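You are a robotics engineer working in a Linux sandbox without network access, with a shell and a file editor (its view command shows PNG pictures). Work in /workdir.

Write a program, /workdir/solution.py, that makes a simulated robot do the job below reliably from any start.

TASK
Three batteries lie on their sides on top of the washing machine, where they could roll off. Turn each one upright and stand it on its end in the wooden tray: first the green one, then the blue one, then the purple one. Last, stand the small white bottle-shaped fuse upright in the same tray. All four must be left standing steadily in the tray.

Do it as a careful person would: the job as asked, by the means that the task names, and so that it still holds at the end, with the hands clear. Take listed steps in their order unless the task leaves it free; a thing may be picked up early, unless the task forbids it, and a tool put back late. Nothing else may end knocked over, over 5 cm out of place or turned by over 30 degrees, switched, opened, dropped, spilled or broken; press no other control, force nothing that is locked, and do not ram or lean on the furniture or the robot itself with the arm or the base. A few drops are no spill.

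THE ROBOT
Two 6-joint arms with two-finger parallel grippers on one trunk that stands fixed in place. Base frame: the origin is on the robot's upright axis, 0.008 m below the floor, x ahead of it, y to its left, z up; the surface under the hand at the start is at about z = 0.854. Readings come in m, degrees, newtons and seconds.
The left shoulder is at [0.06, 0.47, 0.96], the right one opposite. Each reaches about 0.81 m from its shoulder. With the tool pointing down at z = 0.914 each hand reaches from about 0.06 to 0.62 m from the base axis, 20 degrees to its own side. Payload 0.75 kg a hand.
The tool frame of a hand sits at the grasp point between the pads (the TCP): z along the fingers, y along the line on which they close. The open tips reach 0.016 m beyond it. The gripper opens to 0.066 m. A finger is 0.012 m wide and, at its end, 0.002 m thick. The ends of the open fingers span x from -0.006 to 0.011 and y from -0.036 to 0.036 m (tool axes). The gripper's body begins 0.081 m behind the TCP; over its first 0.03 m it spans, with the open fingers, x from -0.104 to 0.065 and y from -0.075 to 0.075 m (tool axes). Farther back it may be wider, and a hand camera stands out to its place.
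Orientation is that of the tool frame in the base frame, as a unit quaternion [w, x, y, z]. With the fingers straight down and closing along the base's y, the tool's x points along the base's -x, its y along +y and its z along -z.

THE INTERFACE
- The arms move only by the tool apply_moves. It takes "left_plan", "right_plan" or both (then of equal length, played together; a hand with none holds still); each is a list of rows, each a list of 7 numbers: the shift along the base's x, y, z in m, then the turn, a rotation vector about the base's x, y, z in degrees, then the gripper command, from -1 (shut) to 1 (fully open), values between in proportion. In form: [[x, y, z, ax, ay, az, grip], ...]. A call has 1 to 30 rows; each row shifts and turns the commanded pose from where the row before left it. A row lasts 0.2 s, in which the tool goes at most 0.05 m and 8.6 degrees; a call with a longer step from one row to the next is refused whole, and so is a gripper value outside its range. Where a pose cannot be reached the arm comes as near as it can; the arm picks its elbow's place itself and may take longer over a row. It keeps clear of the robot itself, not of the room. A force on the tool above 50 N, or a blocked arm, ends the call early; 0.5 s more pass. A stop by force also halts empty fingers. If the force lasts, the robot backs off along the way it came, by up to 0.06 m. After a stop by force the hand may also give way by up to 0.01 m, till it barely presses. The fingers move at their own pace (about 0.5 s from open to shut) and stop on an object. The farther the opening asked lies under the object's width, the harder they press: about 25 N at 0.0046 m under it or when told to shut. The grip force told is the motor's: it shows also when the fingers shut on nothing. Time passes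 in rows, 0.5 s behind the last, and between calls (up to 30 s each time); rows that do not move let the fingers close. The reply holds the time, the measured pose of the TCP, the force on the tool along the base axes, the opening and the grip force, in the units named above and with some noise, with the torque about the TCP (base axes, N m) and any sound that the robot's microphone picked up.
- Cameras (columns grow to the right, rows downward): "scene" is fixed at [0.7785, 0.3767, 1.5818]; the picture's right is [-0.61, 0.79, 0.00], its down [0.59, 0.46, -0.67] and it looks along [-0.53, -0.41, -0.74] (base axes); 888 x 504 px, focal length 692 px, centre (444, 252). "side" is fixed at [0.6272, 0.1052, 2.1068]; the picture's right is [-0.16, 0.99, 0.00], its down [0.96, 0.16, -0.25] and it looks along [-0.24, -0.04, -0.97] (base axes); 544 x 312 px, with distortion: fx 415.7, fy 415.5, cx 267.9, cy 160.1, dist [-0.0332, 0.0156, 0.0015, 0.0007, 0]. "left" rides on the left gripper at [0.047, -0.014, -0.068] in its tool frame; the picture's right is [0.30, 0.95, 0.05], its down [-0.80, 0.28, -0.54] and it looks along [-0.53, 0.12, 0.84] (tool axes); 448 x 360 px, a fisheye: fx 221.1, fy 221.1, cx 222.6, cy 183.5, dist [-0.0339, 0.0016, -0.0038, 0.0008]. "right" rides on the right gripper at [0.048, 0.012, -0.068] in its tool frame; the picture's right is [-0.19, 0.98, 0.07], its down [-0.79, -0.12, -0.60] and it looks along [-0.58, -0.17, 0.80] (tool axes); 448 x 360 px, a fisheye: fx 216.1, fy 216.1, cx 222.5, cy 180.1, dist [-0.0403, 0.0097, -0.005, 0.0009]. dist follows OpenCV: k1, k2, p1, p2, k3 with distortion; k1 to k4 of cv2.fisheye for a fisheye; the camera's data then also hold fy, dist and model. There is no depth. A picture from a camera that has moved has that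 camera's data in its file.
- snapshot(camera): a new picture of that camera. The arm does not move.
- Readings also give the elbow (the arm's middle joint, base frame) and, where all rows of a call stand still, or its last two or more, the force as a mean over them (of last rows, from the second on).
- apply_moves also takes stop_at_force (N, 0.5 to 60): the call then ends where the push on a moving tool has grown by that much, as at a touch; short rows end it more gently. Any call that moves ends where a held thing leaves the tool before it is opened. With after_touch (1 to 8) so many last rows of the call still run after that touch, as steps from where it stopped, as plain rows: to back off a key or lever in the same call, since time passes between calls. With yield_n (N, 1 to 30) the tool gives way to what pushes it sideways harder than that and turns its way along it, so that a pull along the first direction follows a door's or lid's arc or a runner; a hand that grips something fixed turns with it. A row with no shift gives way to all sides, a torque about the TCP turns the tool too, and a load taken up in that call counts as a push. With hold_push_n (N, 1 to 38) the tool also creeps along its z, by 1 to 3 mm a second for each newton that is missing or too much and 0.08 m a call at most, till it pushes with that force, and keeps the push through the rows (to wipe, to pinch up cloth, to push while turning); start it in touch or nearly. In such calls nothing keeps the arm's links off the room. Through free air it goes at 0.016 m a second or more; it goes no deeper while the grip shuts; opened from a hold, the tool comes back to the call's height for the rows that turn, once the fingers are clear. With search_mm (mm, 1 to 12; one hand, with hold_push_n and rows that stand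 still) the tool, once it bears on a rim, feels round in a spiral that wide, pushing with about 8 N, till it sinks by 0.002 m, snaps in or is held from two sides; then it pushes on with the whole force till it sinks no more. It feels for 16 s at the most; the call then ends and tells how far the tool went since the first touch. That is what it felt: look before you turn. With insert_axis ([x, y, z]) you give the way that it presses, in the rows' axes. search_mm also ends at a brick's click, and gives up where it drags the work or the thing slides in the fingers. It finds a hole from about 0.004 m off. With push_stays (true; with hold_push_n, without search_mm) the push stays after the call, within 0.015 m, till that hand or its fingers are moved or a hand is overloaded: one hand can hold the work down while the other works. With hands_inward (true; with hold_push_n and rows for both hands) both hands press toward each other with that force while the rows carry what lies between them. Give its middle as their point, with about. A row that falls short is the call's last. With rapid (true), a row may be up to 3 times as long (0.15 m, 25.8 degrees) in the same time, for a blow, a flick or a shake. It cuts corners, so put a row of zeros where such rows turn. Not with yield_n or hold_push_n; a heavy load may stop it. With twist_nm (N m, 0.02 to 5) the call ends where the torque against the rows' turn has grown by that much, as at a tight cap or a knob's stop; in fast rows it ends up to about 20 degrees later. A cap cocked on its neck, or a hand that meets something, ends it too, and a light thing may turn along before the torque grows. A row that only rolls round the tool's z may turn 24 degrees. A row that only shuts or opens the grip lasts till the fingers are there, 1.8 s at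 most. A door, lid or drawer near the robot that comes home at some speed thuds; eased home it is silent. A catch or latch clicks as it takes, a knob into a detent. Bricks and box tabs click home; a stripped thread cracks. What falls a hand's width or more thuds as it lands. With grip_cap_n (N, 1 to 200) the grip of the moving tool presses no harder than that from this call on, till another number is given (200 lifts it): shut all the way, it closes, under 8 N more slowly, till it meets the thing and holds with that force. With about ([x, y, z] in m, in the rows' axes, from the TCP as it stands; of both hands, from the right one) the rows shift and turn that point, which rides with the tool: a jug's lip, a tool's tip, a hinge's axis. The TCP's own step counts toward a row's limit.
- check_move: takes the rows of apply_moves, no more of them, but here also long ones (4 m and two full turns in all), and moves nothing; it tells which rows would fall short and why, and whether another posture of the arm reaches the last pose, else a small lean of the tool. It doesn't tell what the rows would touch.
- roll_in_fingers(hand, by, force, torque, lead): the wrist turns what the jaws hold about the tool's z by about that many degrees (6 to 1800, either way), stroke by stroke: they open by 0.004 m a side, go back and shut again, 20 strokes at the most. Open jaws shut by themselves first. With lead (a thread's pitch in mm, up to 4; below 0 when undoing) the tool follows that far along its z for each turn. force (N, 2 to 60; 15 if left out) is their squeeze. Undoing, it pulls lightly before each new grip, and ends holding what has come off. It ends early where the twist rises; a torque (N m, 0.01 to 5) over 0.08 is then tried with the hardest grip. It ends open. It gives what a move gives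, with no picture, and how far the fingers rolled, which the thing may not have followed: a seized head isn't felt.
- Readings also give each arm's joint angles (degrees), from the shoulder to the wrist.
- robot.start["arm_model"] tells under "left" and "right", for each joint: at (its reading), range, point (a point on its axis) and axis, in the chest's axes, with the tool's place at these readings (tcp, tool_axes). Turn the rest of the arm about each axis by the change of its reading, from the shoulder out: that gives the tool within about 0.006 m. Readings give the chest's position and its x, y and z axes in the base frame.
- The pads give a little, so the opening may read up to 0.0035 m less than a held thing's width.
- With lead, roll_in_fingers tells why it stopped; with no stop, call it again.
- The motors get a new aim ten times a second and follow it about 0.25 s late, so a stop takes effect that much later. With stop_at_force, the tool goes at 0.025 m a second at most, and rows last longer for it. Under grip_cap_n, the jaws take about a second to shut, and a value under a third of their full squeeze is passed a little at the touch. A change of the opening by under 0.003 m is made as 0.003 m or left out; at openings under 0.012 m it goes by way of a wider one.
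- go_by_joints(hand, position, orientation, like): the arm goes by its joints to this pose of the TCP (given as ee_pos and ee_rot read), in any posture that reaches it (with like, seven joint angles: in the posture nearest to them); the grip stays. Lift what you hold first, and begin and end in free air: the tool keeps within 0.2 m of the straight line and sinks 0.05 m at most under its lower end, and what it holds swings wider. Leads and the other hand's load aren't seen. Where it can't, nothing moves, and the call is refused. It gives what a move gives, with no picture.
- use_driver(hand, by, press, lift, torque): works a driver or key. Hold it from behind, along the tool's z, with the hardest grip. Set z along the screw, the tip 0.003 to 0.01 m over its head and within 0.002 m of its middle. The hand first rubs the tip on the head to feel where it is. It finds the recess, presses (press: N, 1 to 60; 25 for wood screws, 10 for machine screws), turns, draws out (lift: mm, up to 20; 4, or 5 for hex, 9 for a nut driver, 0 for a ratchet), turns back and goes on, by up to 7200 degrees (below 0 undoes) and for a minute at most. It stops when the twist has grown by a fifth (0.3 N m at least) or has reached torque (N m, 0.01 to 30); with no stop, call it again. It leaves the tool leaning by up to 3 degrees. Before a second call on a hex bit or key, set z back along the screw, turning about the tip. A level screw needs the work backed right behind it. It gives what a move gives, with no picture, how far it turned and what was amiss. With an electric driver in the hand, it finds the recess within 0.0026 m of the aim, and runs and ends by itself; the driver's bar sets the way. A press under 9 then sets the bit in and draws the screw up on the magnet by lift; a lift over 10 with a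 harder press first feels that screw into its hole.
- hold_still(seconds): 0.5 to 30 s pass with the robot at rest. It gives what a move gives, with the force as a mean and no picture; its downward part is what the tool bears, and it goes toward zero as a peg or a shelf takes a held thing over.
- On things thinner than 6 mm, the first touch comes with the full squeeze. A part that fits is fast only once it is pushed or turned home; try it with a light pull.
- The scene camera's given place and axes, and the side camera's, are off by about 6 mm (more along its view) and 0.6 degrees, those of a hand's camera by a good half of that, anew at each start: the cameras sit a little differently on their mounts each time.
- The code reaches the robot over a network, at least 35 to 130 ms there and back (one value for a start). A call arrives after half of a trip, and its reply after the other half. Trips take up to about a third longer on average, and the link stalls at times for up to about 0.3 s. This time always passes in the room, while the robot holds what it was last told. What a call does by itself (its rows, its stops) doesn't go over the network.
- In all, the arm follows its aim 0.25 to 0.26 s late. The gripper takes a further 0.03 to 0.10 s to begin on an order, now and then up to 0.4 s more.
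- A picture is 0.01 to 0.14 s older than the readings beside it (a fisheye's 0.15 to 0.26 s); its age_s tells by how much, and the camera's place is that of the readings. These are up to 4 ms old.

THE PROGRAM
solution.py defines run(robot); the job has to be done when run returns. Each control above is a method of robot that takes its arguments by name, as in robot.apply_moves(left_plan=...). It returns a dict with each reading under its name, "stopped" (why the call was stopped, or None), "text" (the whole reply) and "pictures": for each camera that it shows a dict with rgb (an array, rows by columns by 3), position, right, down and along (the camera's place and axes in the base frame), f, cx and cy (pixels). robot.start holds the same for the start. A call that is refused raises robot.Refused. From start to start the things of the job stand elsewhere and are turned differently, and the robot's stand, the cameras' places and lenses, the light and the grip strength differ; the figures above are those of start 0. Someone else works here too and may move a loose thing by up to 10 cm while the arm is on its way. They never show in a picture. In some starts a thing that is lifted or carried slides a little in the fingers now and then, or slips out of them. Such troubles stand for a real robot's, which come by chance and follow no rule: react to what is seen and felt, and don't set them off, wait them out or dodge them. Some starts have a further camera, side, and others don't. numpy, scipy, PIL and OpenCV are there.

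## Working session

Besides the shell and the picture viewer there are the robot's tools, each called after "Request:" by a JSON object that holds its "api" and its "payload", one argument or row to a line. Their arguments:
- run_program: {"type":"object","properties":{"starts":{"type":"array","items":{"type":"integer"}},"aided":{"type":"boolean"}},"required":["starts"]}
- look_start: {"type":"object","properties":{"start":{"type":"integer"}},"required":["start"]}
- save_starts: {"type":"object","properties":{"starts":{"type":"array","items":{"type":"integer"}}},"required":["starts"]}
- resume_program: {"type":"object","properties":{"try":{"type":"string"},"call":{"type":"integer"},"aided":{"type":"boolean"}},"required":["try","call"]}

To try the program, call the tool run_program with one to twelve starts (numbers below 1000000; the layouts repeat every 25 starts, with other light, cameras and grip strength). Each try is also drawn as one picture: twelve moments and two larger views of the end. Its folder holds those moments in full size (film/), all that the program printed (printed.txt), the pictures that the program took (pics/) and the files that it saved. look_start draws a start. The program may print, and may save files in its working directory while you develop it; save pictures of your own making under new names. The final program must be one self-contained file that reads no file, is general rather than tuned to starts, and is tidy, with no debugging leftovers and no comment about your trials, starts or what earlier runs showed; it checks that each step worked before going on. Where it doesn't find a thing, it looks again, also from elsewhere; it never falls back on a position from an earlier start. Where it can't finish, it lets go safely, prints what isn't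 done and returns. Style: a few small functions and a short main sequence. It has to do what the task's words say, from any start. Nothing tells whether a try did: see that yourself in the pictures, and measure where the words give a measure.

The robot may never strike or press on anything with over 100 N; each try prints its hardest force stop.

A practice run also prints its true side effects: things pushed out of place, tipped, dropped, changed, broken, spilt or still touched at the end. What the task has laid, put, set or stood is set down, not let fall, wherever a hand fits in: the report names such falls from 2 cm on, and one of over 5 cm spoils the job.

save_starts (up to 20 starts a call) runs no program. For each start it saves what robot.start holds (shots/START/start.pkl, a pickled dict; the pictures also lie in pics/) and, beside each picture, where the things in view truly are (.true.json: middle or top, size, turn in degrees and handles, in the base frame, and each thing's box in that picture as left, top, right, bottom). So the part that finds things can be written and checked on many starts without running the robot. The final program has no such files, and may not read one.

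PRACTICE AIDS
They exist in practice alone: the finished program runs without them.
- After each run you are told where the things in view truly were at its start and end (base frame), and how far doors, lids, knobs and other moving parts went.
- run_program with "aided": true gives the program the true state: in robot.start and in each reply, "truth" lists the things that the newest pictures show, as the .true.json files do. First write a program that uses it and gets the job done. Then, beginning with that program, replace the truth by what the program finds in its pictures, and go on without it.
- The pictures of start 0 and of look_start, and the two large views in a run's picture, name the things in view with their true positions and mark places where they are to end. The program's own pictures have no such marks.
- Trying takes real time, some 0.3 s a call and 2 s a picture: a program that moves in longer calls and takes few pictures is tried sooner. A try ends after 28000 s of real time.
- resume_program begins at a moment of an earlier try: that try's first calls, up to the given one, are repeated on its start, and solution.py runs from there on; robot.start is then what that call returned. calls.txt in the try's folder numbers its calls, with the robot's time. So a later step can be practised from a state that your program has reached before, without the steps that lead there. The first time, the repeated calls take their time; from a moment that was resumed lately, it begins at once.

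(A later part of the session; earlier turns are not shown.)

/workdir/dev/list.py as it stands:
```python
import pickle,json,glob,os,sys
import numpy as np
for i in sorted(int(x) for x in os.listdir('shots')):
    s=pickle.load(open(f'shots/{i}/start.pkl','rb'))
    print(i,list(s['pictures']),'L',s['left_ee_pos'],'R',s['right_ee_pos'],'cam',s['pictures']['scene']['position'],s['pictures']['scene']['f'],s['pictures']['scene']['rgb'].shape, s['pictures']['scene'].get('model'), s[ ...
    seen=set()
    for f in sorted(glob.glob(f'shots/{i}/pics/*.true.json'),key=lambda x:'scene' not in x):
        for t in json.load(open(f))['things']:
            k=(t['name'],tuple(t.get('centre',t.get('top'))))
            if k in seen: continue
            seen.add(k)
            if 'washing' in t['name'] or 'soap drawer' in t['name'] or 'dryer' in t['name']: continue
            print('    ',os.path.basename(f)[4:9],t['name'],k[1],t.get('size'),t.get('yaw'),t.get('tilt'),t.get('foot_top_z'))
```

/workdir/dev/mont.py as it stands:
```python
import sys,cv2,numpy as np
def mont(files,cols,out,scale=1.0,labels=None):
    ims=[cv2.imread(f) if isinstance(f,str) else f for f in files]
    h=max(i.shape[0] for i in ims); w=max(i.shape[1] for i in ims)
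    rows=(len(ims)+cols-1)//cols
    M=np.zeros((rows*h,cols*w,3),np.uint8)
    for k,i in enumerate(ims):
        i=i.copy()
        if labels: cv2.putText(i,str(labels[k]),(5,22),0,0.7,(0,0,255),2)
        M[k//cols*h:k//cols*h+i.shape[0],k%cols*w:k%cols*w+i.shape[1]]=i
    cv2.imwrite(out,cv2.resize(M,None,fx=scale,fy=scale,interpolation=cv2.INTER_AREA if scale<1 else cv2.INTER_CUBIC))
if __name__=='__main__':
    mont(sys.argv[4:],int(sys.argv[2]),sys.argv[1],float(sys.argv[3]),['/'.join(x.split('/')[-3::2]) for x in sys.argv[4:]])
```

View /workdir/pics/a.png

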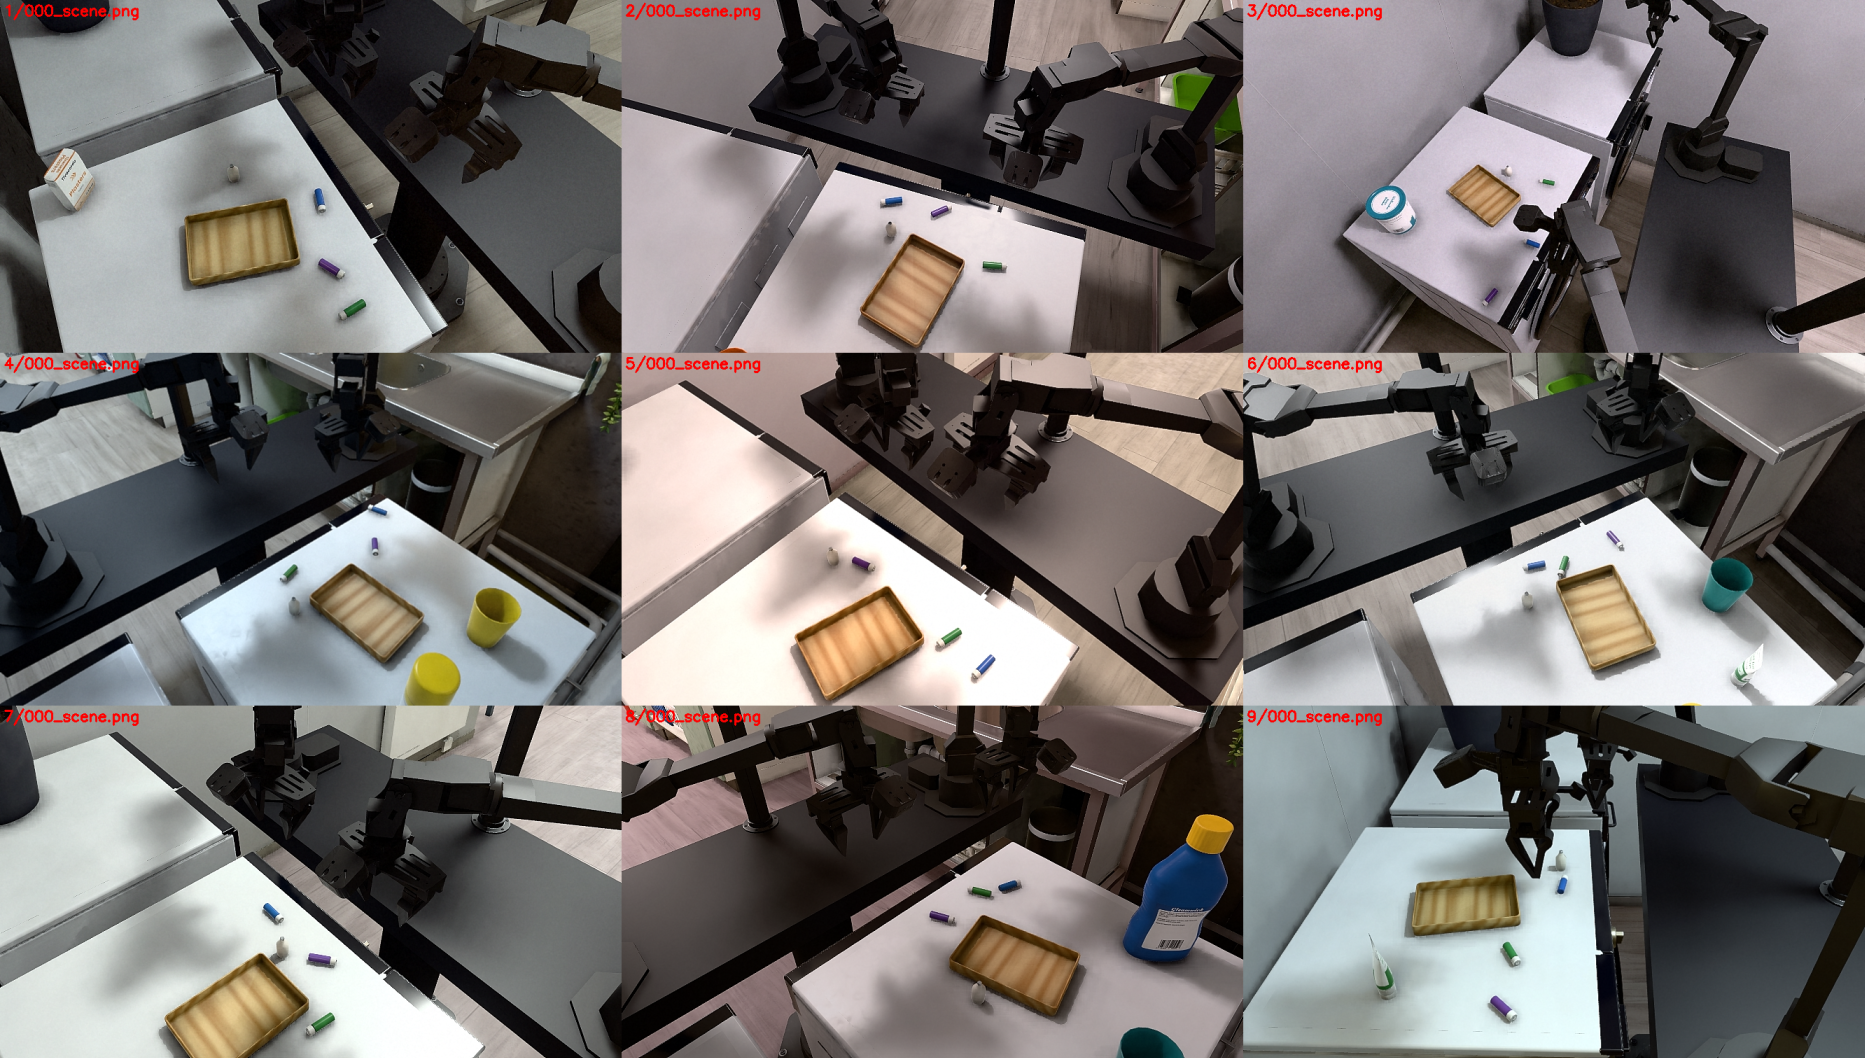

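View /workdir/pics/b.png

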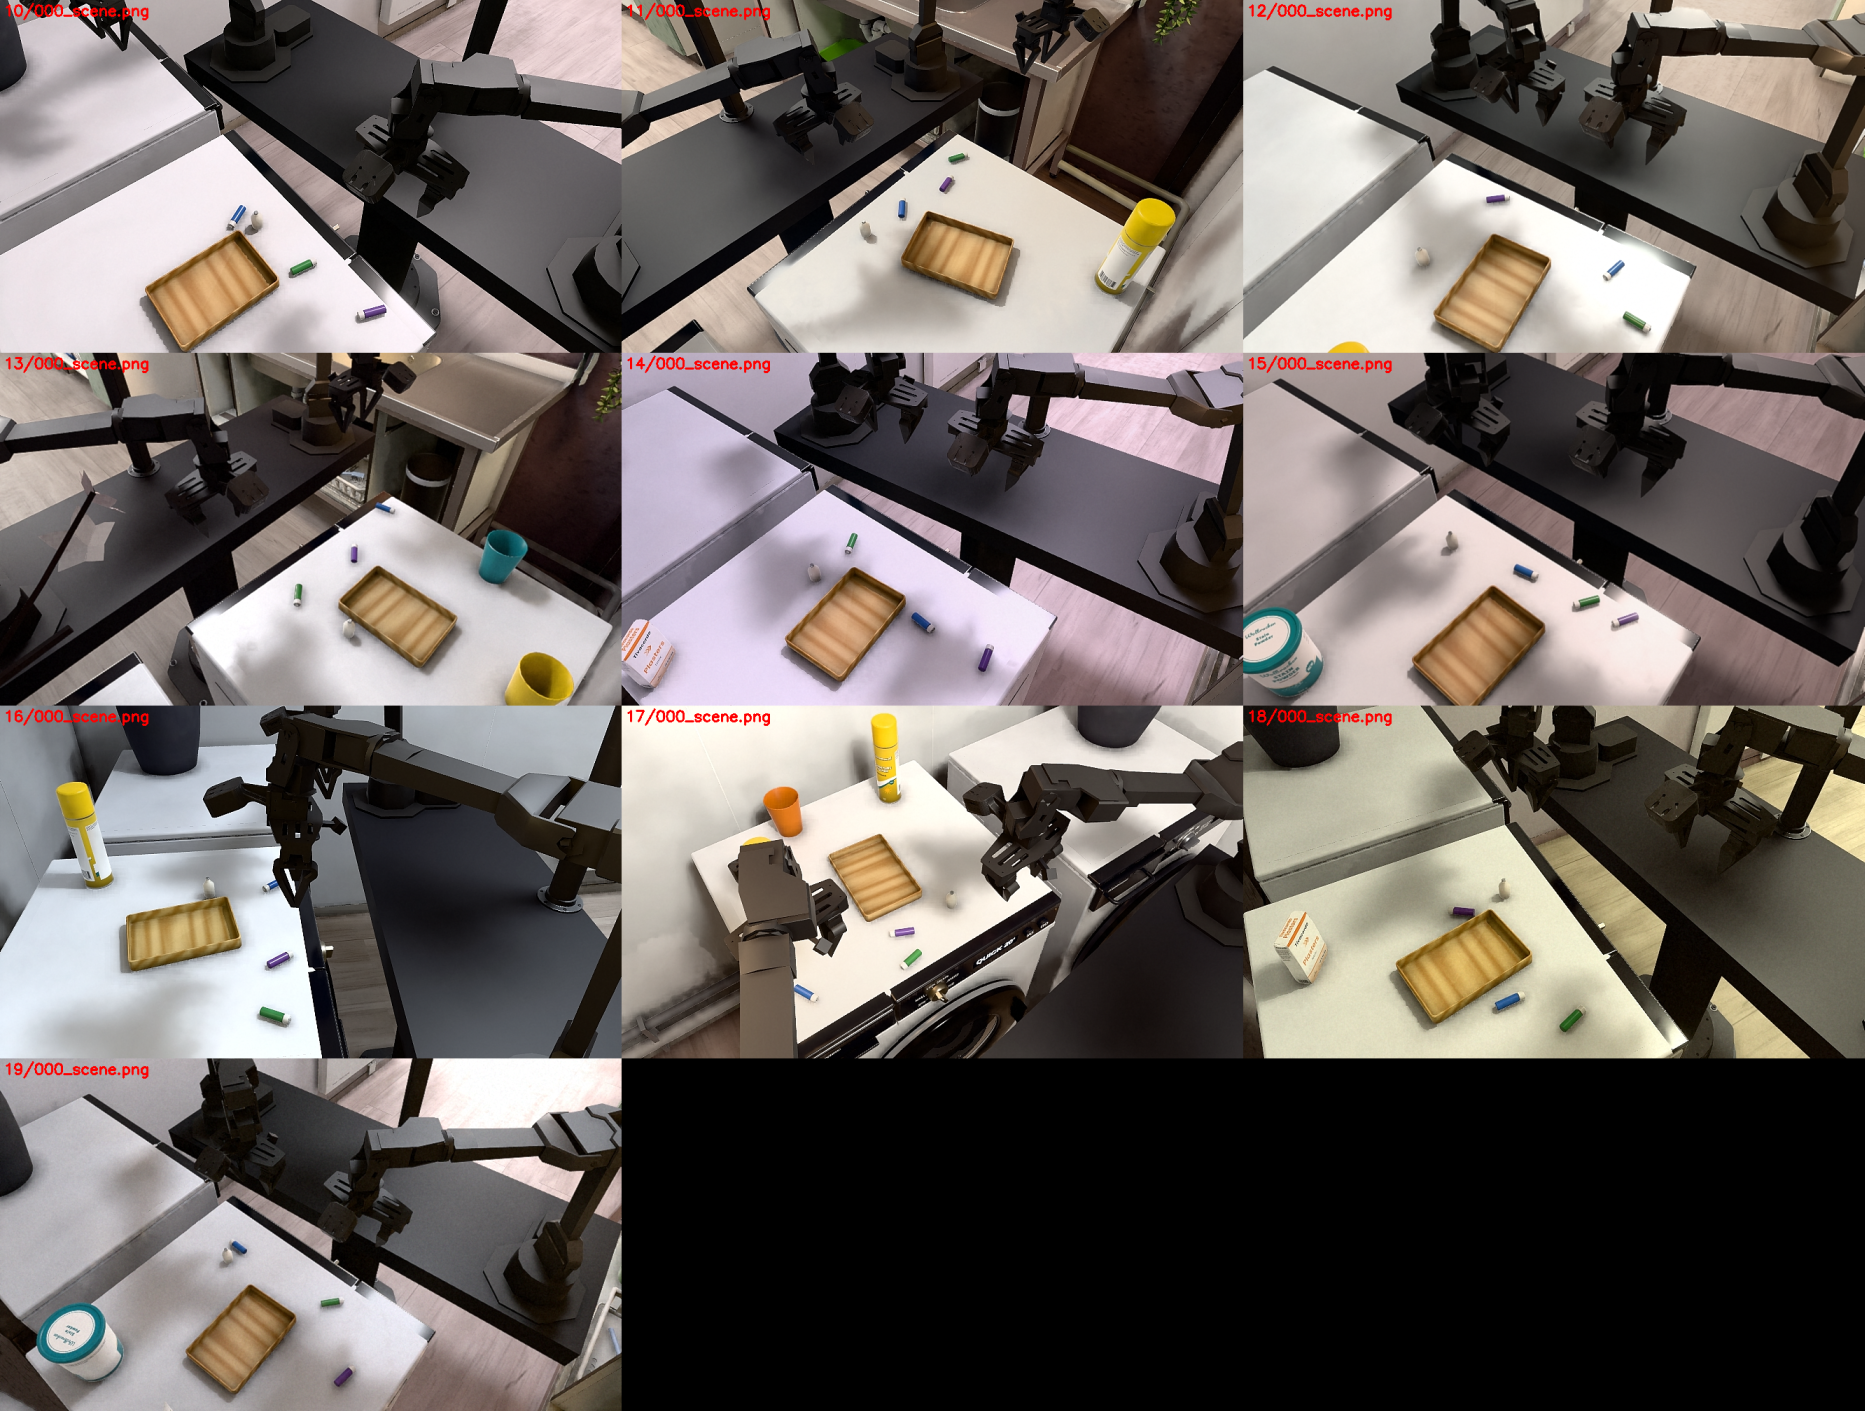

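```bash
cd /workdir; cat > dev/zoom.py <<'E'
import json,cv2,numpy as np,sys
sys.path.insert(0,'dev')
from mont import mont
ims=[];L=[]
for i in [0,1,5,7,9,16,17,18]:
    im=cv2.imread(f'shots/{i}/pics/000_scene.png')
    for t in json.load(open(f'shots/{i}/pics/000_scene.true.json'))['things']:
        if t['name'] in('rechargeable cell','bottle fuse'):
            b=t['box'];c=((b[0]+b[2])/2,(b[1]+b[3])/2)
            ims.append(cv2.resize(cv2.getRectSubPix(im,(60,60),c),None,fx=4,fy=4,interpolation=cv2.INTER_CUBIC));L.append(f"{i} {t['yaw']}")
mont(ims,8,'pics/a.png',1,L)
E
python3 dev/zoom.py; python3 dev/mont.py pics/b.png 4 1 shots/{0,1,2,4,5,9}/pics/000_{left,right}.png
```

```text
(no output)
```

View /workdir/pics/a.png

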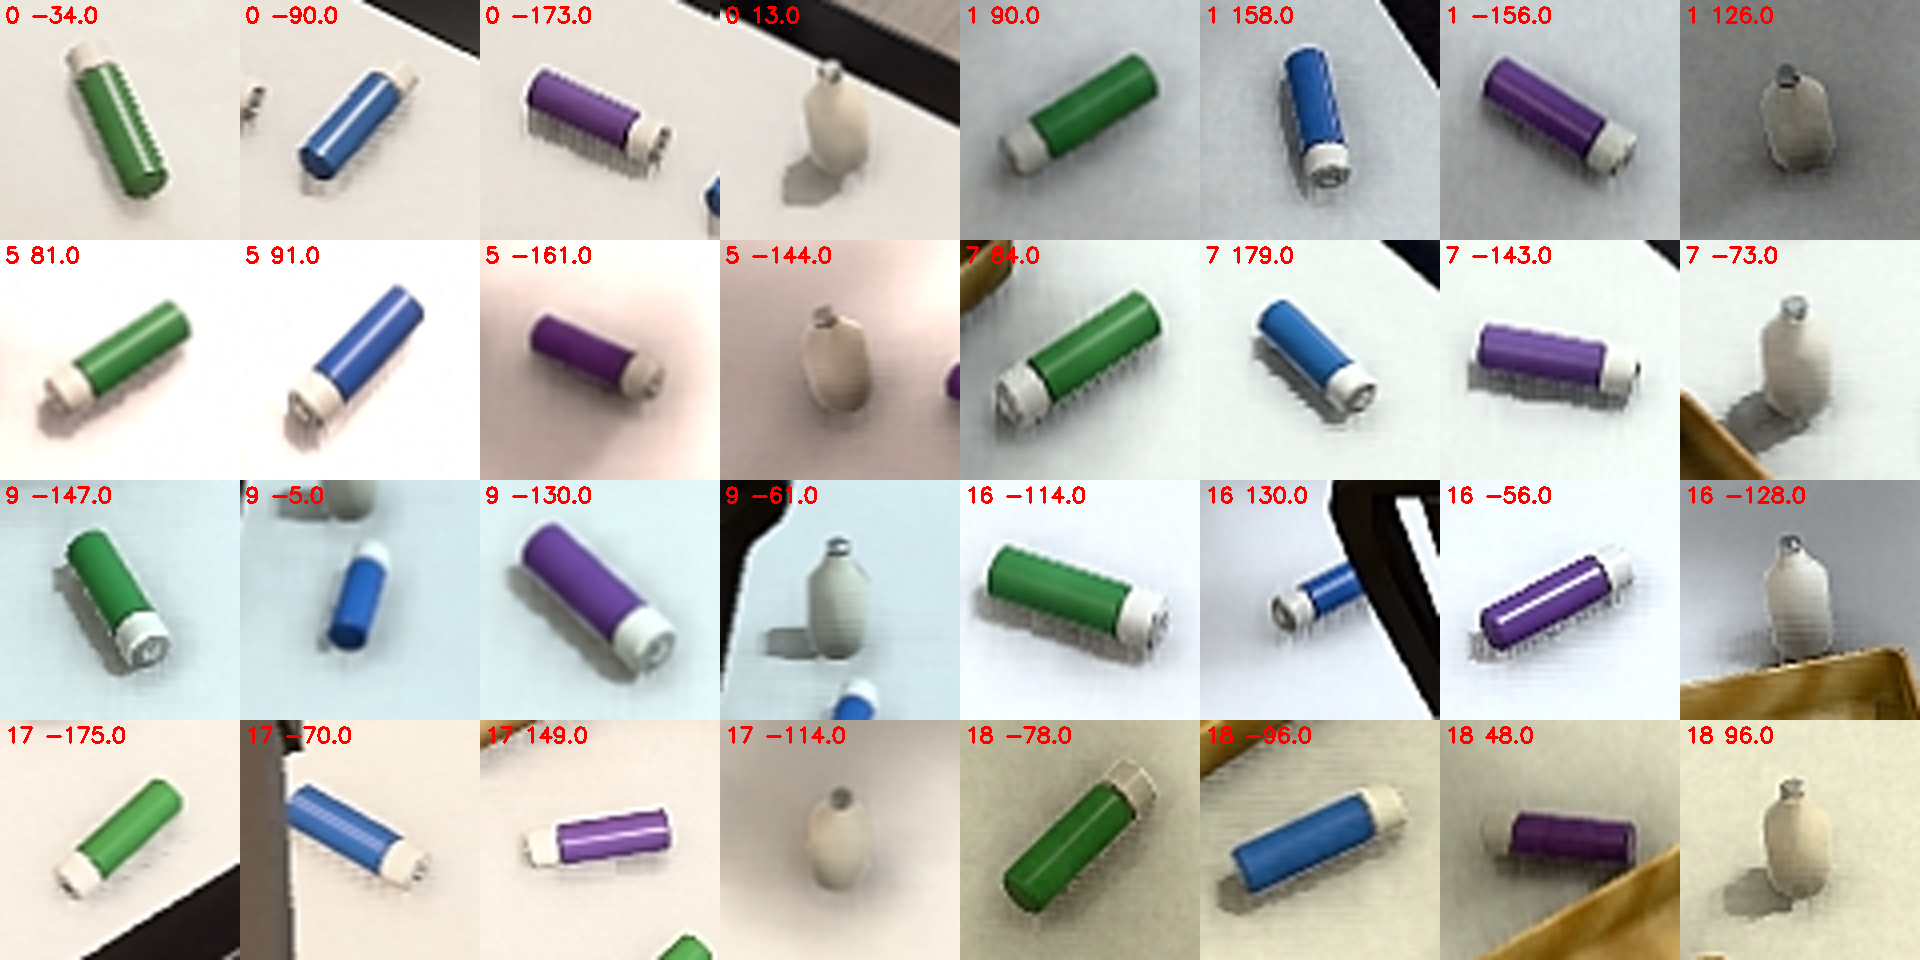

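View /workdir/pics/b.png

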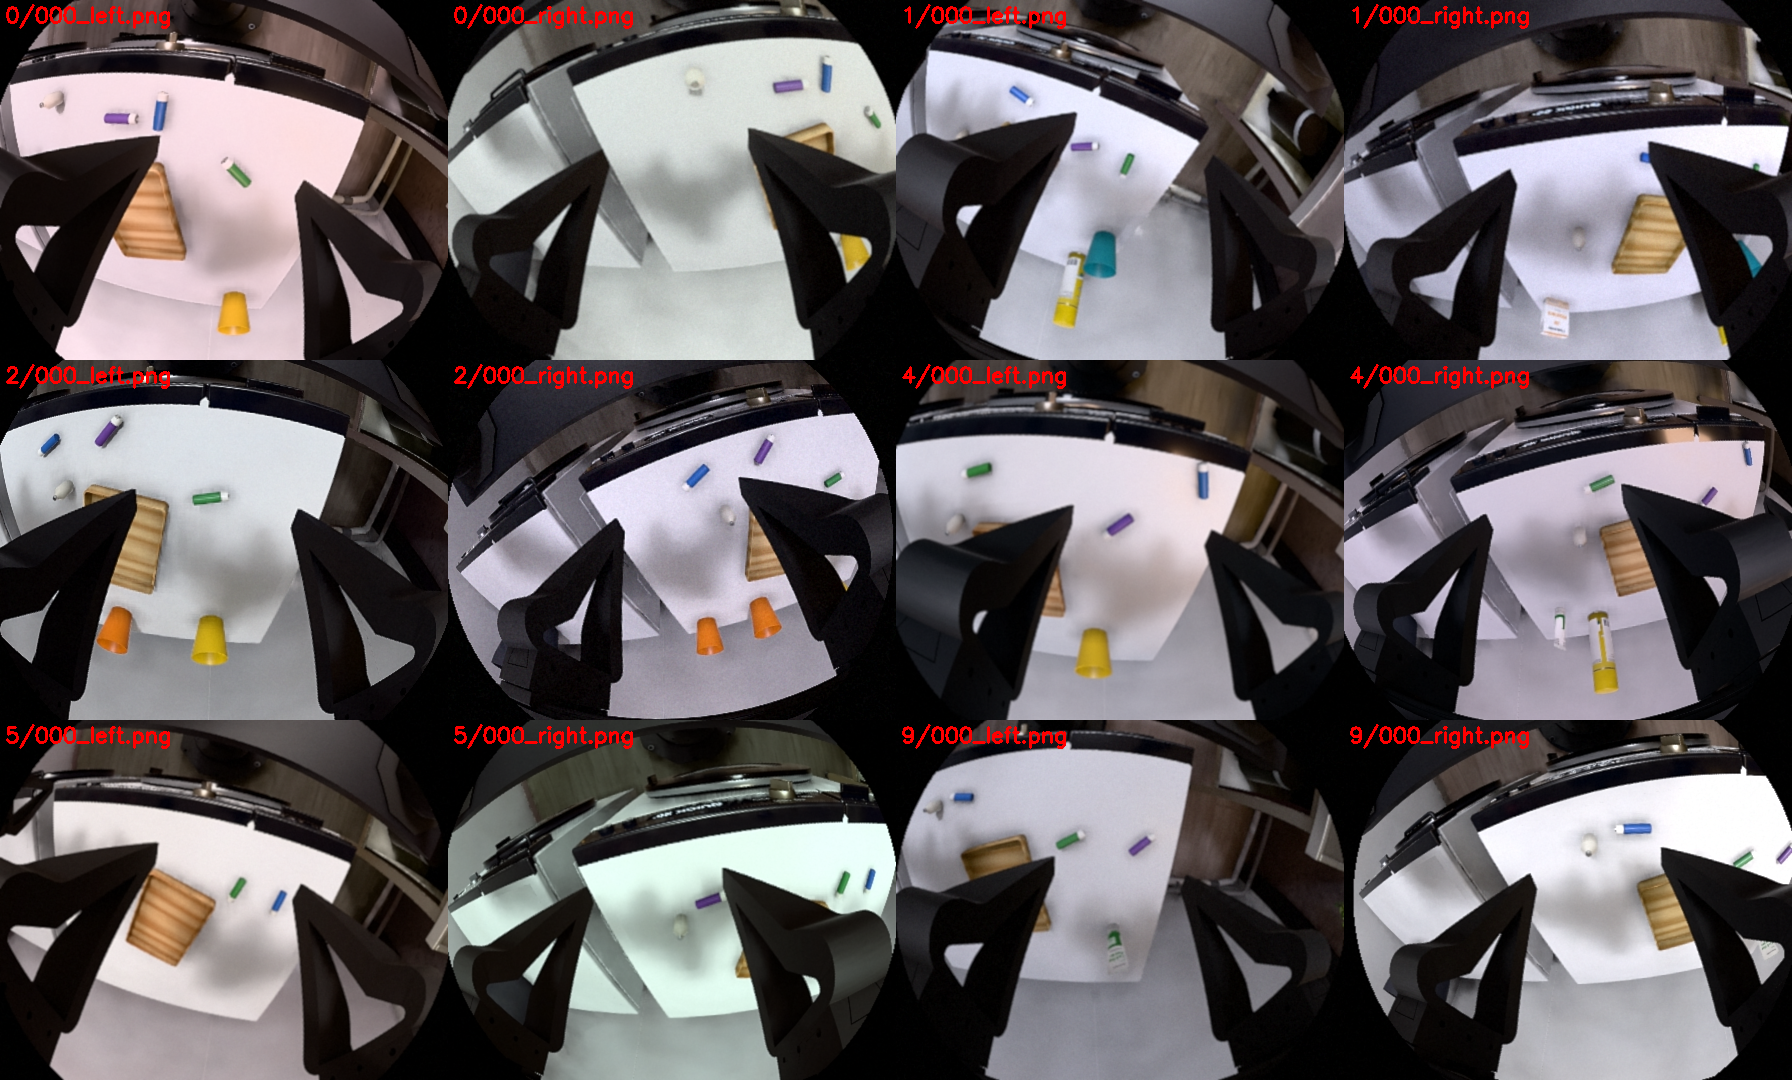

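Request:
{"api": "save_starts", "payload": {
  "starts": [20,21,22,23,24,25,26,27,28,29,30,31,32,33,34,35,36,37,38,39]
}}

```text
shots/20: start.pkl, pics/000_scene.true.json, pics/000_right.true.json, pics/000_left.true.json, pics/000_side.true.json
shots/21: start.pkl, pics/000_scene.true.json, pics/000_right.true.json, pics/000_left.true.json, pics/000_side.true.json
shots/22: start.pkl, pics/000_scene.true.json, pics/000_right.true.json, pics/000_left.true.json, pics/000_side.true.json
shots/23: start.pkl, pics/000_scene.true.json, pics/000_right.true.json, pics/000_left.true.json, pics/000_side.true.json
shots/24: start.pkl, pics/000_scene.true.json, pics/000_right.true.json, pics/000_left.true.json, pics/000_side.true.json
shots/25: start.pkl, pics/000_scene.true.json, pics/000_right.true.json, pics/000_left.true.json, pics/000_side.true.json
shots/26: start.pkl, pics/000_scene.true.json, pics/000_right.true.json, pics/000_left.true.json, pics/000_side.true.json
shots/27: start.pkl, pics/000_scene.true.json, pics/000_right.true.json, pics/000_left.true.json, pics/000_side.true.json
shots/28: start.pkl, pics/000_scene.true.json, pics/000_right.true.json, pics/000_left.true.json, pics/000_side.true.json
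shots/29: start.pkl, pics/000_scene.true.json, pics/000_right.true.json, pics/000_left.true.json, pics/000_side.true.json
shots/30: start.pkl, pics/000_scene.true.json, pics/000_right.true.json, pics/000_left.true.json, pics/000_side.true.json
shots/31: start.pkl, pics/000_scene.true.json, pics/000_right.true.json, pics/000_left.true.json, pics/000_side.true.json
shots/32: start.pkl, pics/000_scene.true.json, pics/000_right.true.json, pics/000_left.true.json, pics/000_side.true.json
shots/33: start.pkl, pics/000_scene.true.json, pics/000_right.true.json, pics/000_left.true.json, pics/000_side.true.json
shots/34: start.pkl, pics/000_scene.true.json, pics/000_right.true.json, pics/000_left.true.json, pics/000_side.true.json
shots/35: start.pkl, pics/000_scene.true.json, pics/000_right.true.json, pics/000_left.true.json, pics/000_side.true.json
shots/36: start.pkl, pics/000_scene.true.json, pics/000_right.true.json, pics/000_left.true.json, pics/000_side.true.json
shots/37: start.pkl, pics/000_scene.true.json, pics/000_right.true.json, pics/000_left.true.json, pics/000_side.true.json
shots/38: start.pkl, pics/000_scene.true.json, pics/000_right.true.json, pics/000_left.true.json, pics/000_side.true.json
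shots/39: start.pkl, pics/000_scene.true.json, pics/000_right.true.json, pics/000_left.true.json, pics/000_side.true.json
```

```bash
cd /workdir; python3 dev/list.py | awk '/^20 /,/^28 /' | cut -c1-170; python3 dev/mont.py pics/a.png 3 0.7 shots/{20..28}/pics/000_scene.png;  python3 dev/mont.py pics/b.png 4 0.9 shots/{1,3,8,9,10,13,17,18,20,21,22,23}/pics/000_side.png
```

```text
20 ['scene', 'right', 'left', 'side'] L [0.3041, 0.1827, 1.0891] R [0.3181, -0.1551, 1.0308] cam [ 0.7859 -0.3038  1.5509] 532.7 (504, 888, 3) None [-0.0, 0.0002, 0.9601]
     scene rechargeable cell (0.39, 0.077, 0.845) [0.014, 0.049, 0.014] -139.0 0 [0.838, 0.853]
     scene peg tray (0.524, -0.013, 0.842) [0.114, 0.174] -86.0 None None
     scene rechargeable cell (0.355, 0.247, 0.845) [0.014, 0.049, 0.014] -8.0 0 [0.838, 0.853]
     scene rechargeable cell (0.339, -0.067, 0.845) [0.014, 0.049, 0.014] 28.0 0 [0.838, 0.853]
     scene bottle fuse (0.403, -0.1, 0.859) [0.022, 0.022, 0.042] -55.0 0 [0.838, 0.88]
     scene peg tray (0.524, -0.013, 0.85) [0.13, 0.19, 0.025] -86.0 0 [0.838, 0.863]
21 ['scene', 'right', 'left', 'side'] L [0.3102, 0.1726, 1.0802] R [0.3255, -0.1404, 1.0415] cam [0.6799 0.3945 1.5974] 642.0 (504, 888, 3) None [0.0001, -0.0001, 0.9599]
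     scene rechargeable cell (0.374, 0.054, 0.855) [0.014, 0.049, 0.014] 111.0 0 [0.848, 0.863]
     scene peg tray (0.527, 0.049, 0.852) [0.114, 0.174] -92.0 None None
     scene rechargeable cell (0.411, -0.123, 0.855) [0.014, 0.049, 0.014] -74.0 0 [0.848, 0.863]
     scene rechargeable cell (0.44, 0.205, 0.855) [0.014, 0.049, 0.014] 81.0 0 [0.848, 0.863]
     scene bottle fuse (0.356, -0.015, 0.869) [0.022, 0.022, 0.042] -158.0 0 [0.848, 0.89]
     scene peg tray (0.527, 0.049, 0.861) [0.13, 0.19, 0.025] -92.0 0 [0.848, 0.873]
22 ['scene', 'right', 'left', 'side'] L [0.2916, 0.2024, 1.1322] R [0.335, -0.1155, 1.0451] cam [0.5897 0.5408 1.5562] 672.5 (504, 888, 3) None [-0.0, -0.0001, 0.96] [0.0
     scene rechargeable cell (0.471, 0.206, 0.861) [0.014, 0.049, 0.014] -146.0 0 [0.853, 0.868]
     scene peg tray (0.527, 0.057, 0.857) [0.114, 0.174] -103.0 None None
     scene rechargeable cell (0.393, 0.164, 0.861) [0.014, 0.049, 0.014] -5.0 0 [0.853, 0.868]
     scene rechargeable cell (0.373, -0.048, 0.861) [0.014, 0.049, 0.014] -4.0 0 [0.853, 0.868]
     scene bottle fuse (0.46, -0.071, 0.874) [0.022, 0.022, 0.042] -22.0 0 [0.853, 0.895]
     scene peg tray (0.527, 0.057, 0.866) [0.13, 0.19, 0.025] -103.0 0 [0.853, 0.878]
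23 ['scene', 'right', 'left', 'side'] L [0.3323, 0.1215, 1.0369] R [0.3306, -0.1265, 1.0376] cam [0.295  0.6393 1.4592] 655.8 (504, 888, 3) None [0.0001, -0.0001, 0.9601]
     scene rechargeable cell (0.425, -0.054, 0.852) [0.014, 0.049, 0.014] 6.0 0 [0.845, 0.86]
     scene peg tray (0.571, -0.026, 0.849) [0.114, 0.174] -80.0 None None
     scene rechargeable cell (0.52, 0.152, 0.852) [0.014, 0.049, 0.014] 74.0 0 [0.845, 0.86]
     scene rechargeable cell (0.439, 0.229, 0.852) [0.014, 0.049, 0.014] -4.0 0 [0.845, 0.86]
     scene bottle fuse (0.436, -0.182, 0.866) [0.022, 0.022, 0.042] -55.0 0 [0.845, 0.887]
     scene peg tray (0.571, -0.026, 0.858) [0.13, 0.19, 0.025] -80.0 0 [0.845, 0.87]
     scene beaker (0.686, 0.184, 0.893) [0.076, 0.076, 0.095] -153.0 0 [0.845, 0.941]
24 ['scene', 'right', 'left', 'side'] L [0.3181, 0.1574, 1.057] R [0.282, -0.0685, 1.0754] cam [ 0.8676 -0.3522  1.4711] 656.5 (504, 888, 3) None [0.0001, -0.0001, 0.9599
     scene rechargeable cell (0.376, 0.091, 0.85) [0.014, 0.049, 0.014] -176.0 0 [0.843, 0.858]
     scene peg tray (0.567, 0.036, 0.847) [0.114, 0.174] -74.0 None None
     scene rechargeable cell (0.417, 0.001, 0.85) [0.014, 0.049, 0.014] -69.0 0 [0.843, 0.858]
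     scene rechargeable cell (0.469, 0.179, 0.85) [0.014, 0.049, 0.014] -9.0 0 [0.843, 0.858]
     scene bottle fuse (0.425, -0.067, 0.864) [0.022, 0.022, 0.042] -102.0 0 [0.843, 0.885]
     scene peg tray (0.567, 0.036, 0.855) [0.13, 0.19, 0.025] -74.0 0 [0.843, 0.868]
25 ['scene', 'right', 'left', 'side'] L [0.3114, 0.1686, 1.0958] R [0.2834, -0.0609, 1.046] cam [0.3487 0.7165 1.4129] 692.4 (504, 888, 3) None [-0.0002, -0.0, 0.9599] [0
     scene rechargeable cell (0.406, 0.194, 0.861) [0.014, 0.049, 0.014] -34.0 0 [0.854, 0.868]
     scene peg tray (0.528, 0.064, 0.858) [0.114, 0.174] -71.0 None None
     scene rechargeable cell (0.346, 0.083, 0.861) [0.014, 0.049, 0.014] -90.0 0 [0.854, 0.868]
     scene rechargeable cell (0.366, 0.03, 0.861) [0.014, 0.049, 0.014] -173.0 0 [0.854, 0.868]
     scene bottle fuse (0.347, -0.089, 0.875) [0.022, 0.022, 0.042] 13.0 0 [0.854, 0.896]
     scene peg tray (0.528, 0.064, 0.866) [0.13, 0.19, 0.025] -71.0 0 [0.854, 0.879]
26 ['scene', 'right', 'left', 'side'] L [0.3622, 0.2096, 1.0479] R [0.2844, -0.0575, 1.0465] cam [ 0.7018 -0.4438  1.494 ] 631.6 (504, 888, 3) None [-0.0, -0.0001, 0.96] 
     scene rechargeable cell (0.45, 0.246, 0.862) [0.014, 0.049, 0.014] 90.0 0 [0.855, 0.869]
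     scene peg tray (0.547, 0.039, 0.859) [0.114, 0.174] -109.0 None None
     scene rechargeable cell (0.381, 0.039, 0.862) [0.014, 0.049, 0.014] 158.0 0 [0.855, 0.869]
     scene rechargeable cell (0.438, 0.168, 0.862) [0.014, 0.049, 0.014] -156.0 0 [0.855, 0.869]
     scene bottle fuse (0.495, -0.097, 0.876) [0.022, 0.022, 0.042] 126.0 0 [0.855, 0.897]
     scene peg tray (0.547, 0.039, 0.867) [0.13, 0.19, 0.025] -109.0 0 [0.855, 0.88]
     scene beaker (0.673, 0.27, 0.902) [0.076, 0.076, 0.095] 40.0 0 [0.855, 0.95]
     scene lid (0.799, 0.226, 1.044) [0.057, 0.057, 0.052] -177.0 0 [1.018, 1.07]
27 ['scene', 'right', 'left', 'side'] L [0.3066, 0.1782, 1.1161] R [0.3344, -0.1164, 1.0421] cam [ 0.7352 -0.3096  1.5687] 609.8 (504, 888, 3) None [0.0001, 0.0, 0.9601] 
     scene rechargeable cell (0.395, 0.177, 0.857) [0.014, 0.049, 0.014] -163.0 0 [0.85, 0.864]
     scene peg tray (0.498, 0.043, 0.853) [0.114, 0.174] -98.0 None None
     scene rechargeable cell (0.331, -0.086, 0.857) [0.014, 0.049, 0.014] 30.0 0 [0.85, 0.864]
     scene rechargeable cell (0.313, 0.03, 0.857) [0.014, 0.049, 0.014] -131.0 0 [0.85, 0.864]
     scene bottle fuse (0.402, -0.052, 0.871) [0.022, 0.022, 0.042] -176.0 0 [0.85, 0.892]
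     scene peg tray (0.498, 0.043, 0.862) [0.13, 0.19, 0.025] -98.0 0 [0.85, 0.875]
     scene beaker (0.73, 0.002, 0.897) [0.076, 0.076, 0.095] 78.0 0 [0.85, 0.945]
28 ['scene', 'right', 'left', 'side'] L [0.3445, 0.0839, 1.0375] R [0.3143, -0.1631, 1.0979] cam [0.8087 0.4069 1.6265] 692.4 (504, 888, 3) None [-0.0, 0.0002, 0.96] [0.0
```

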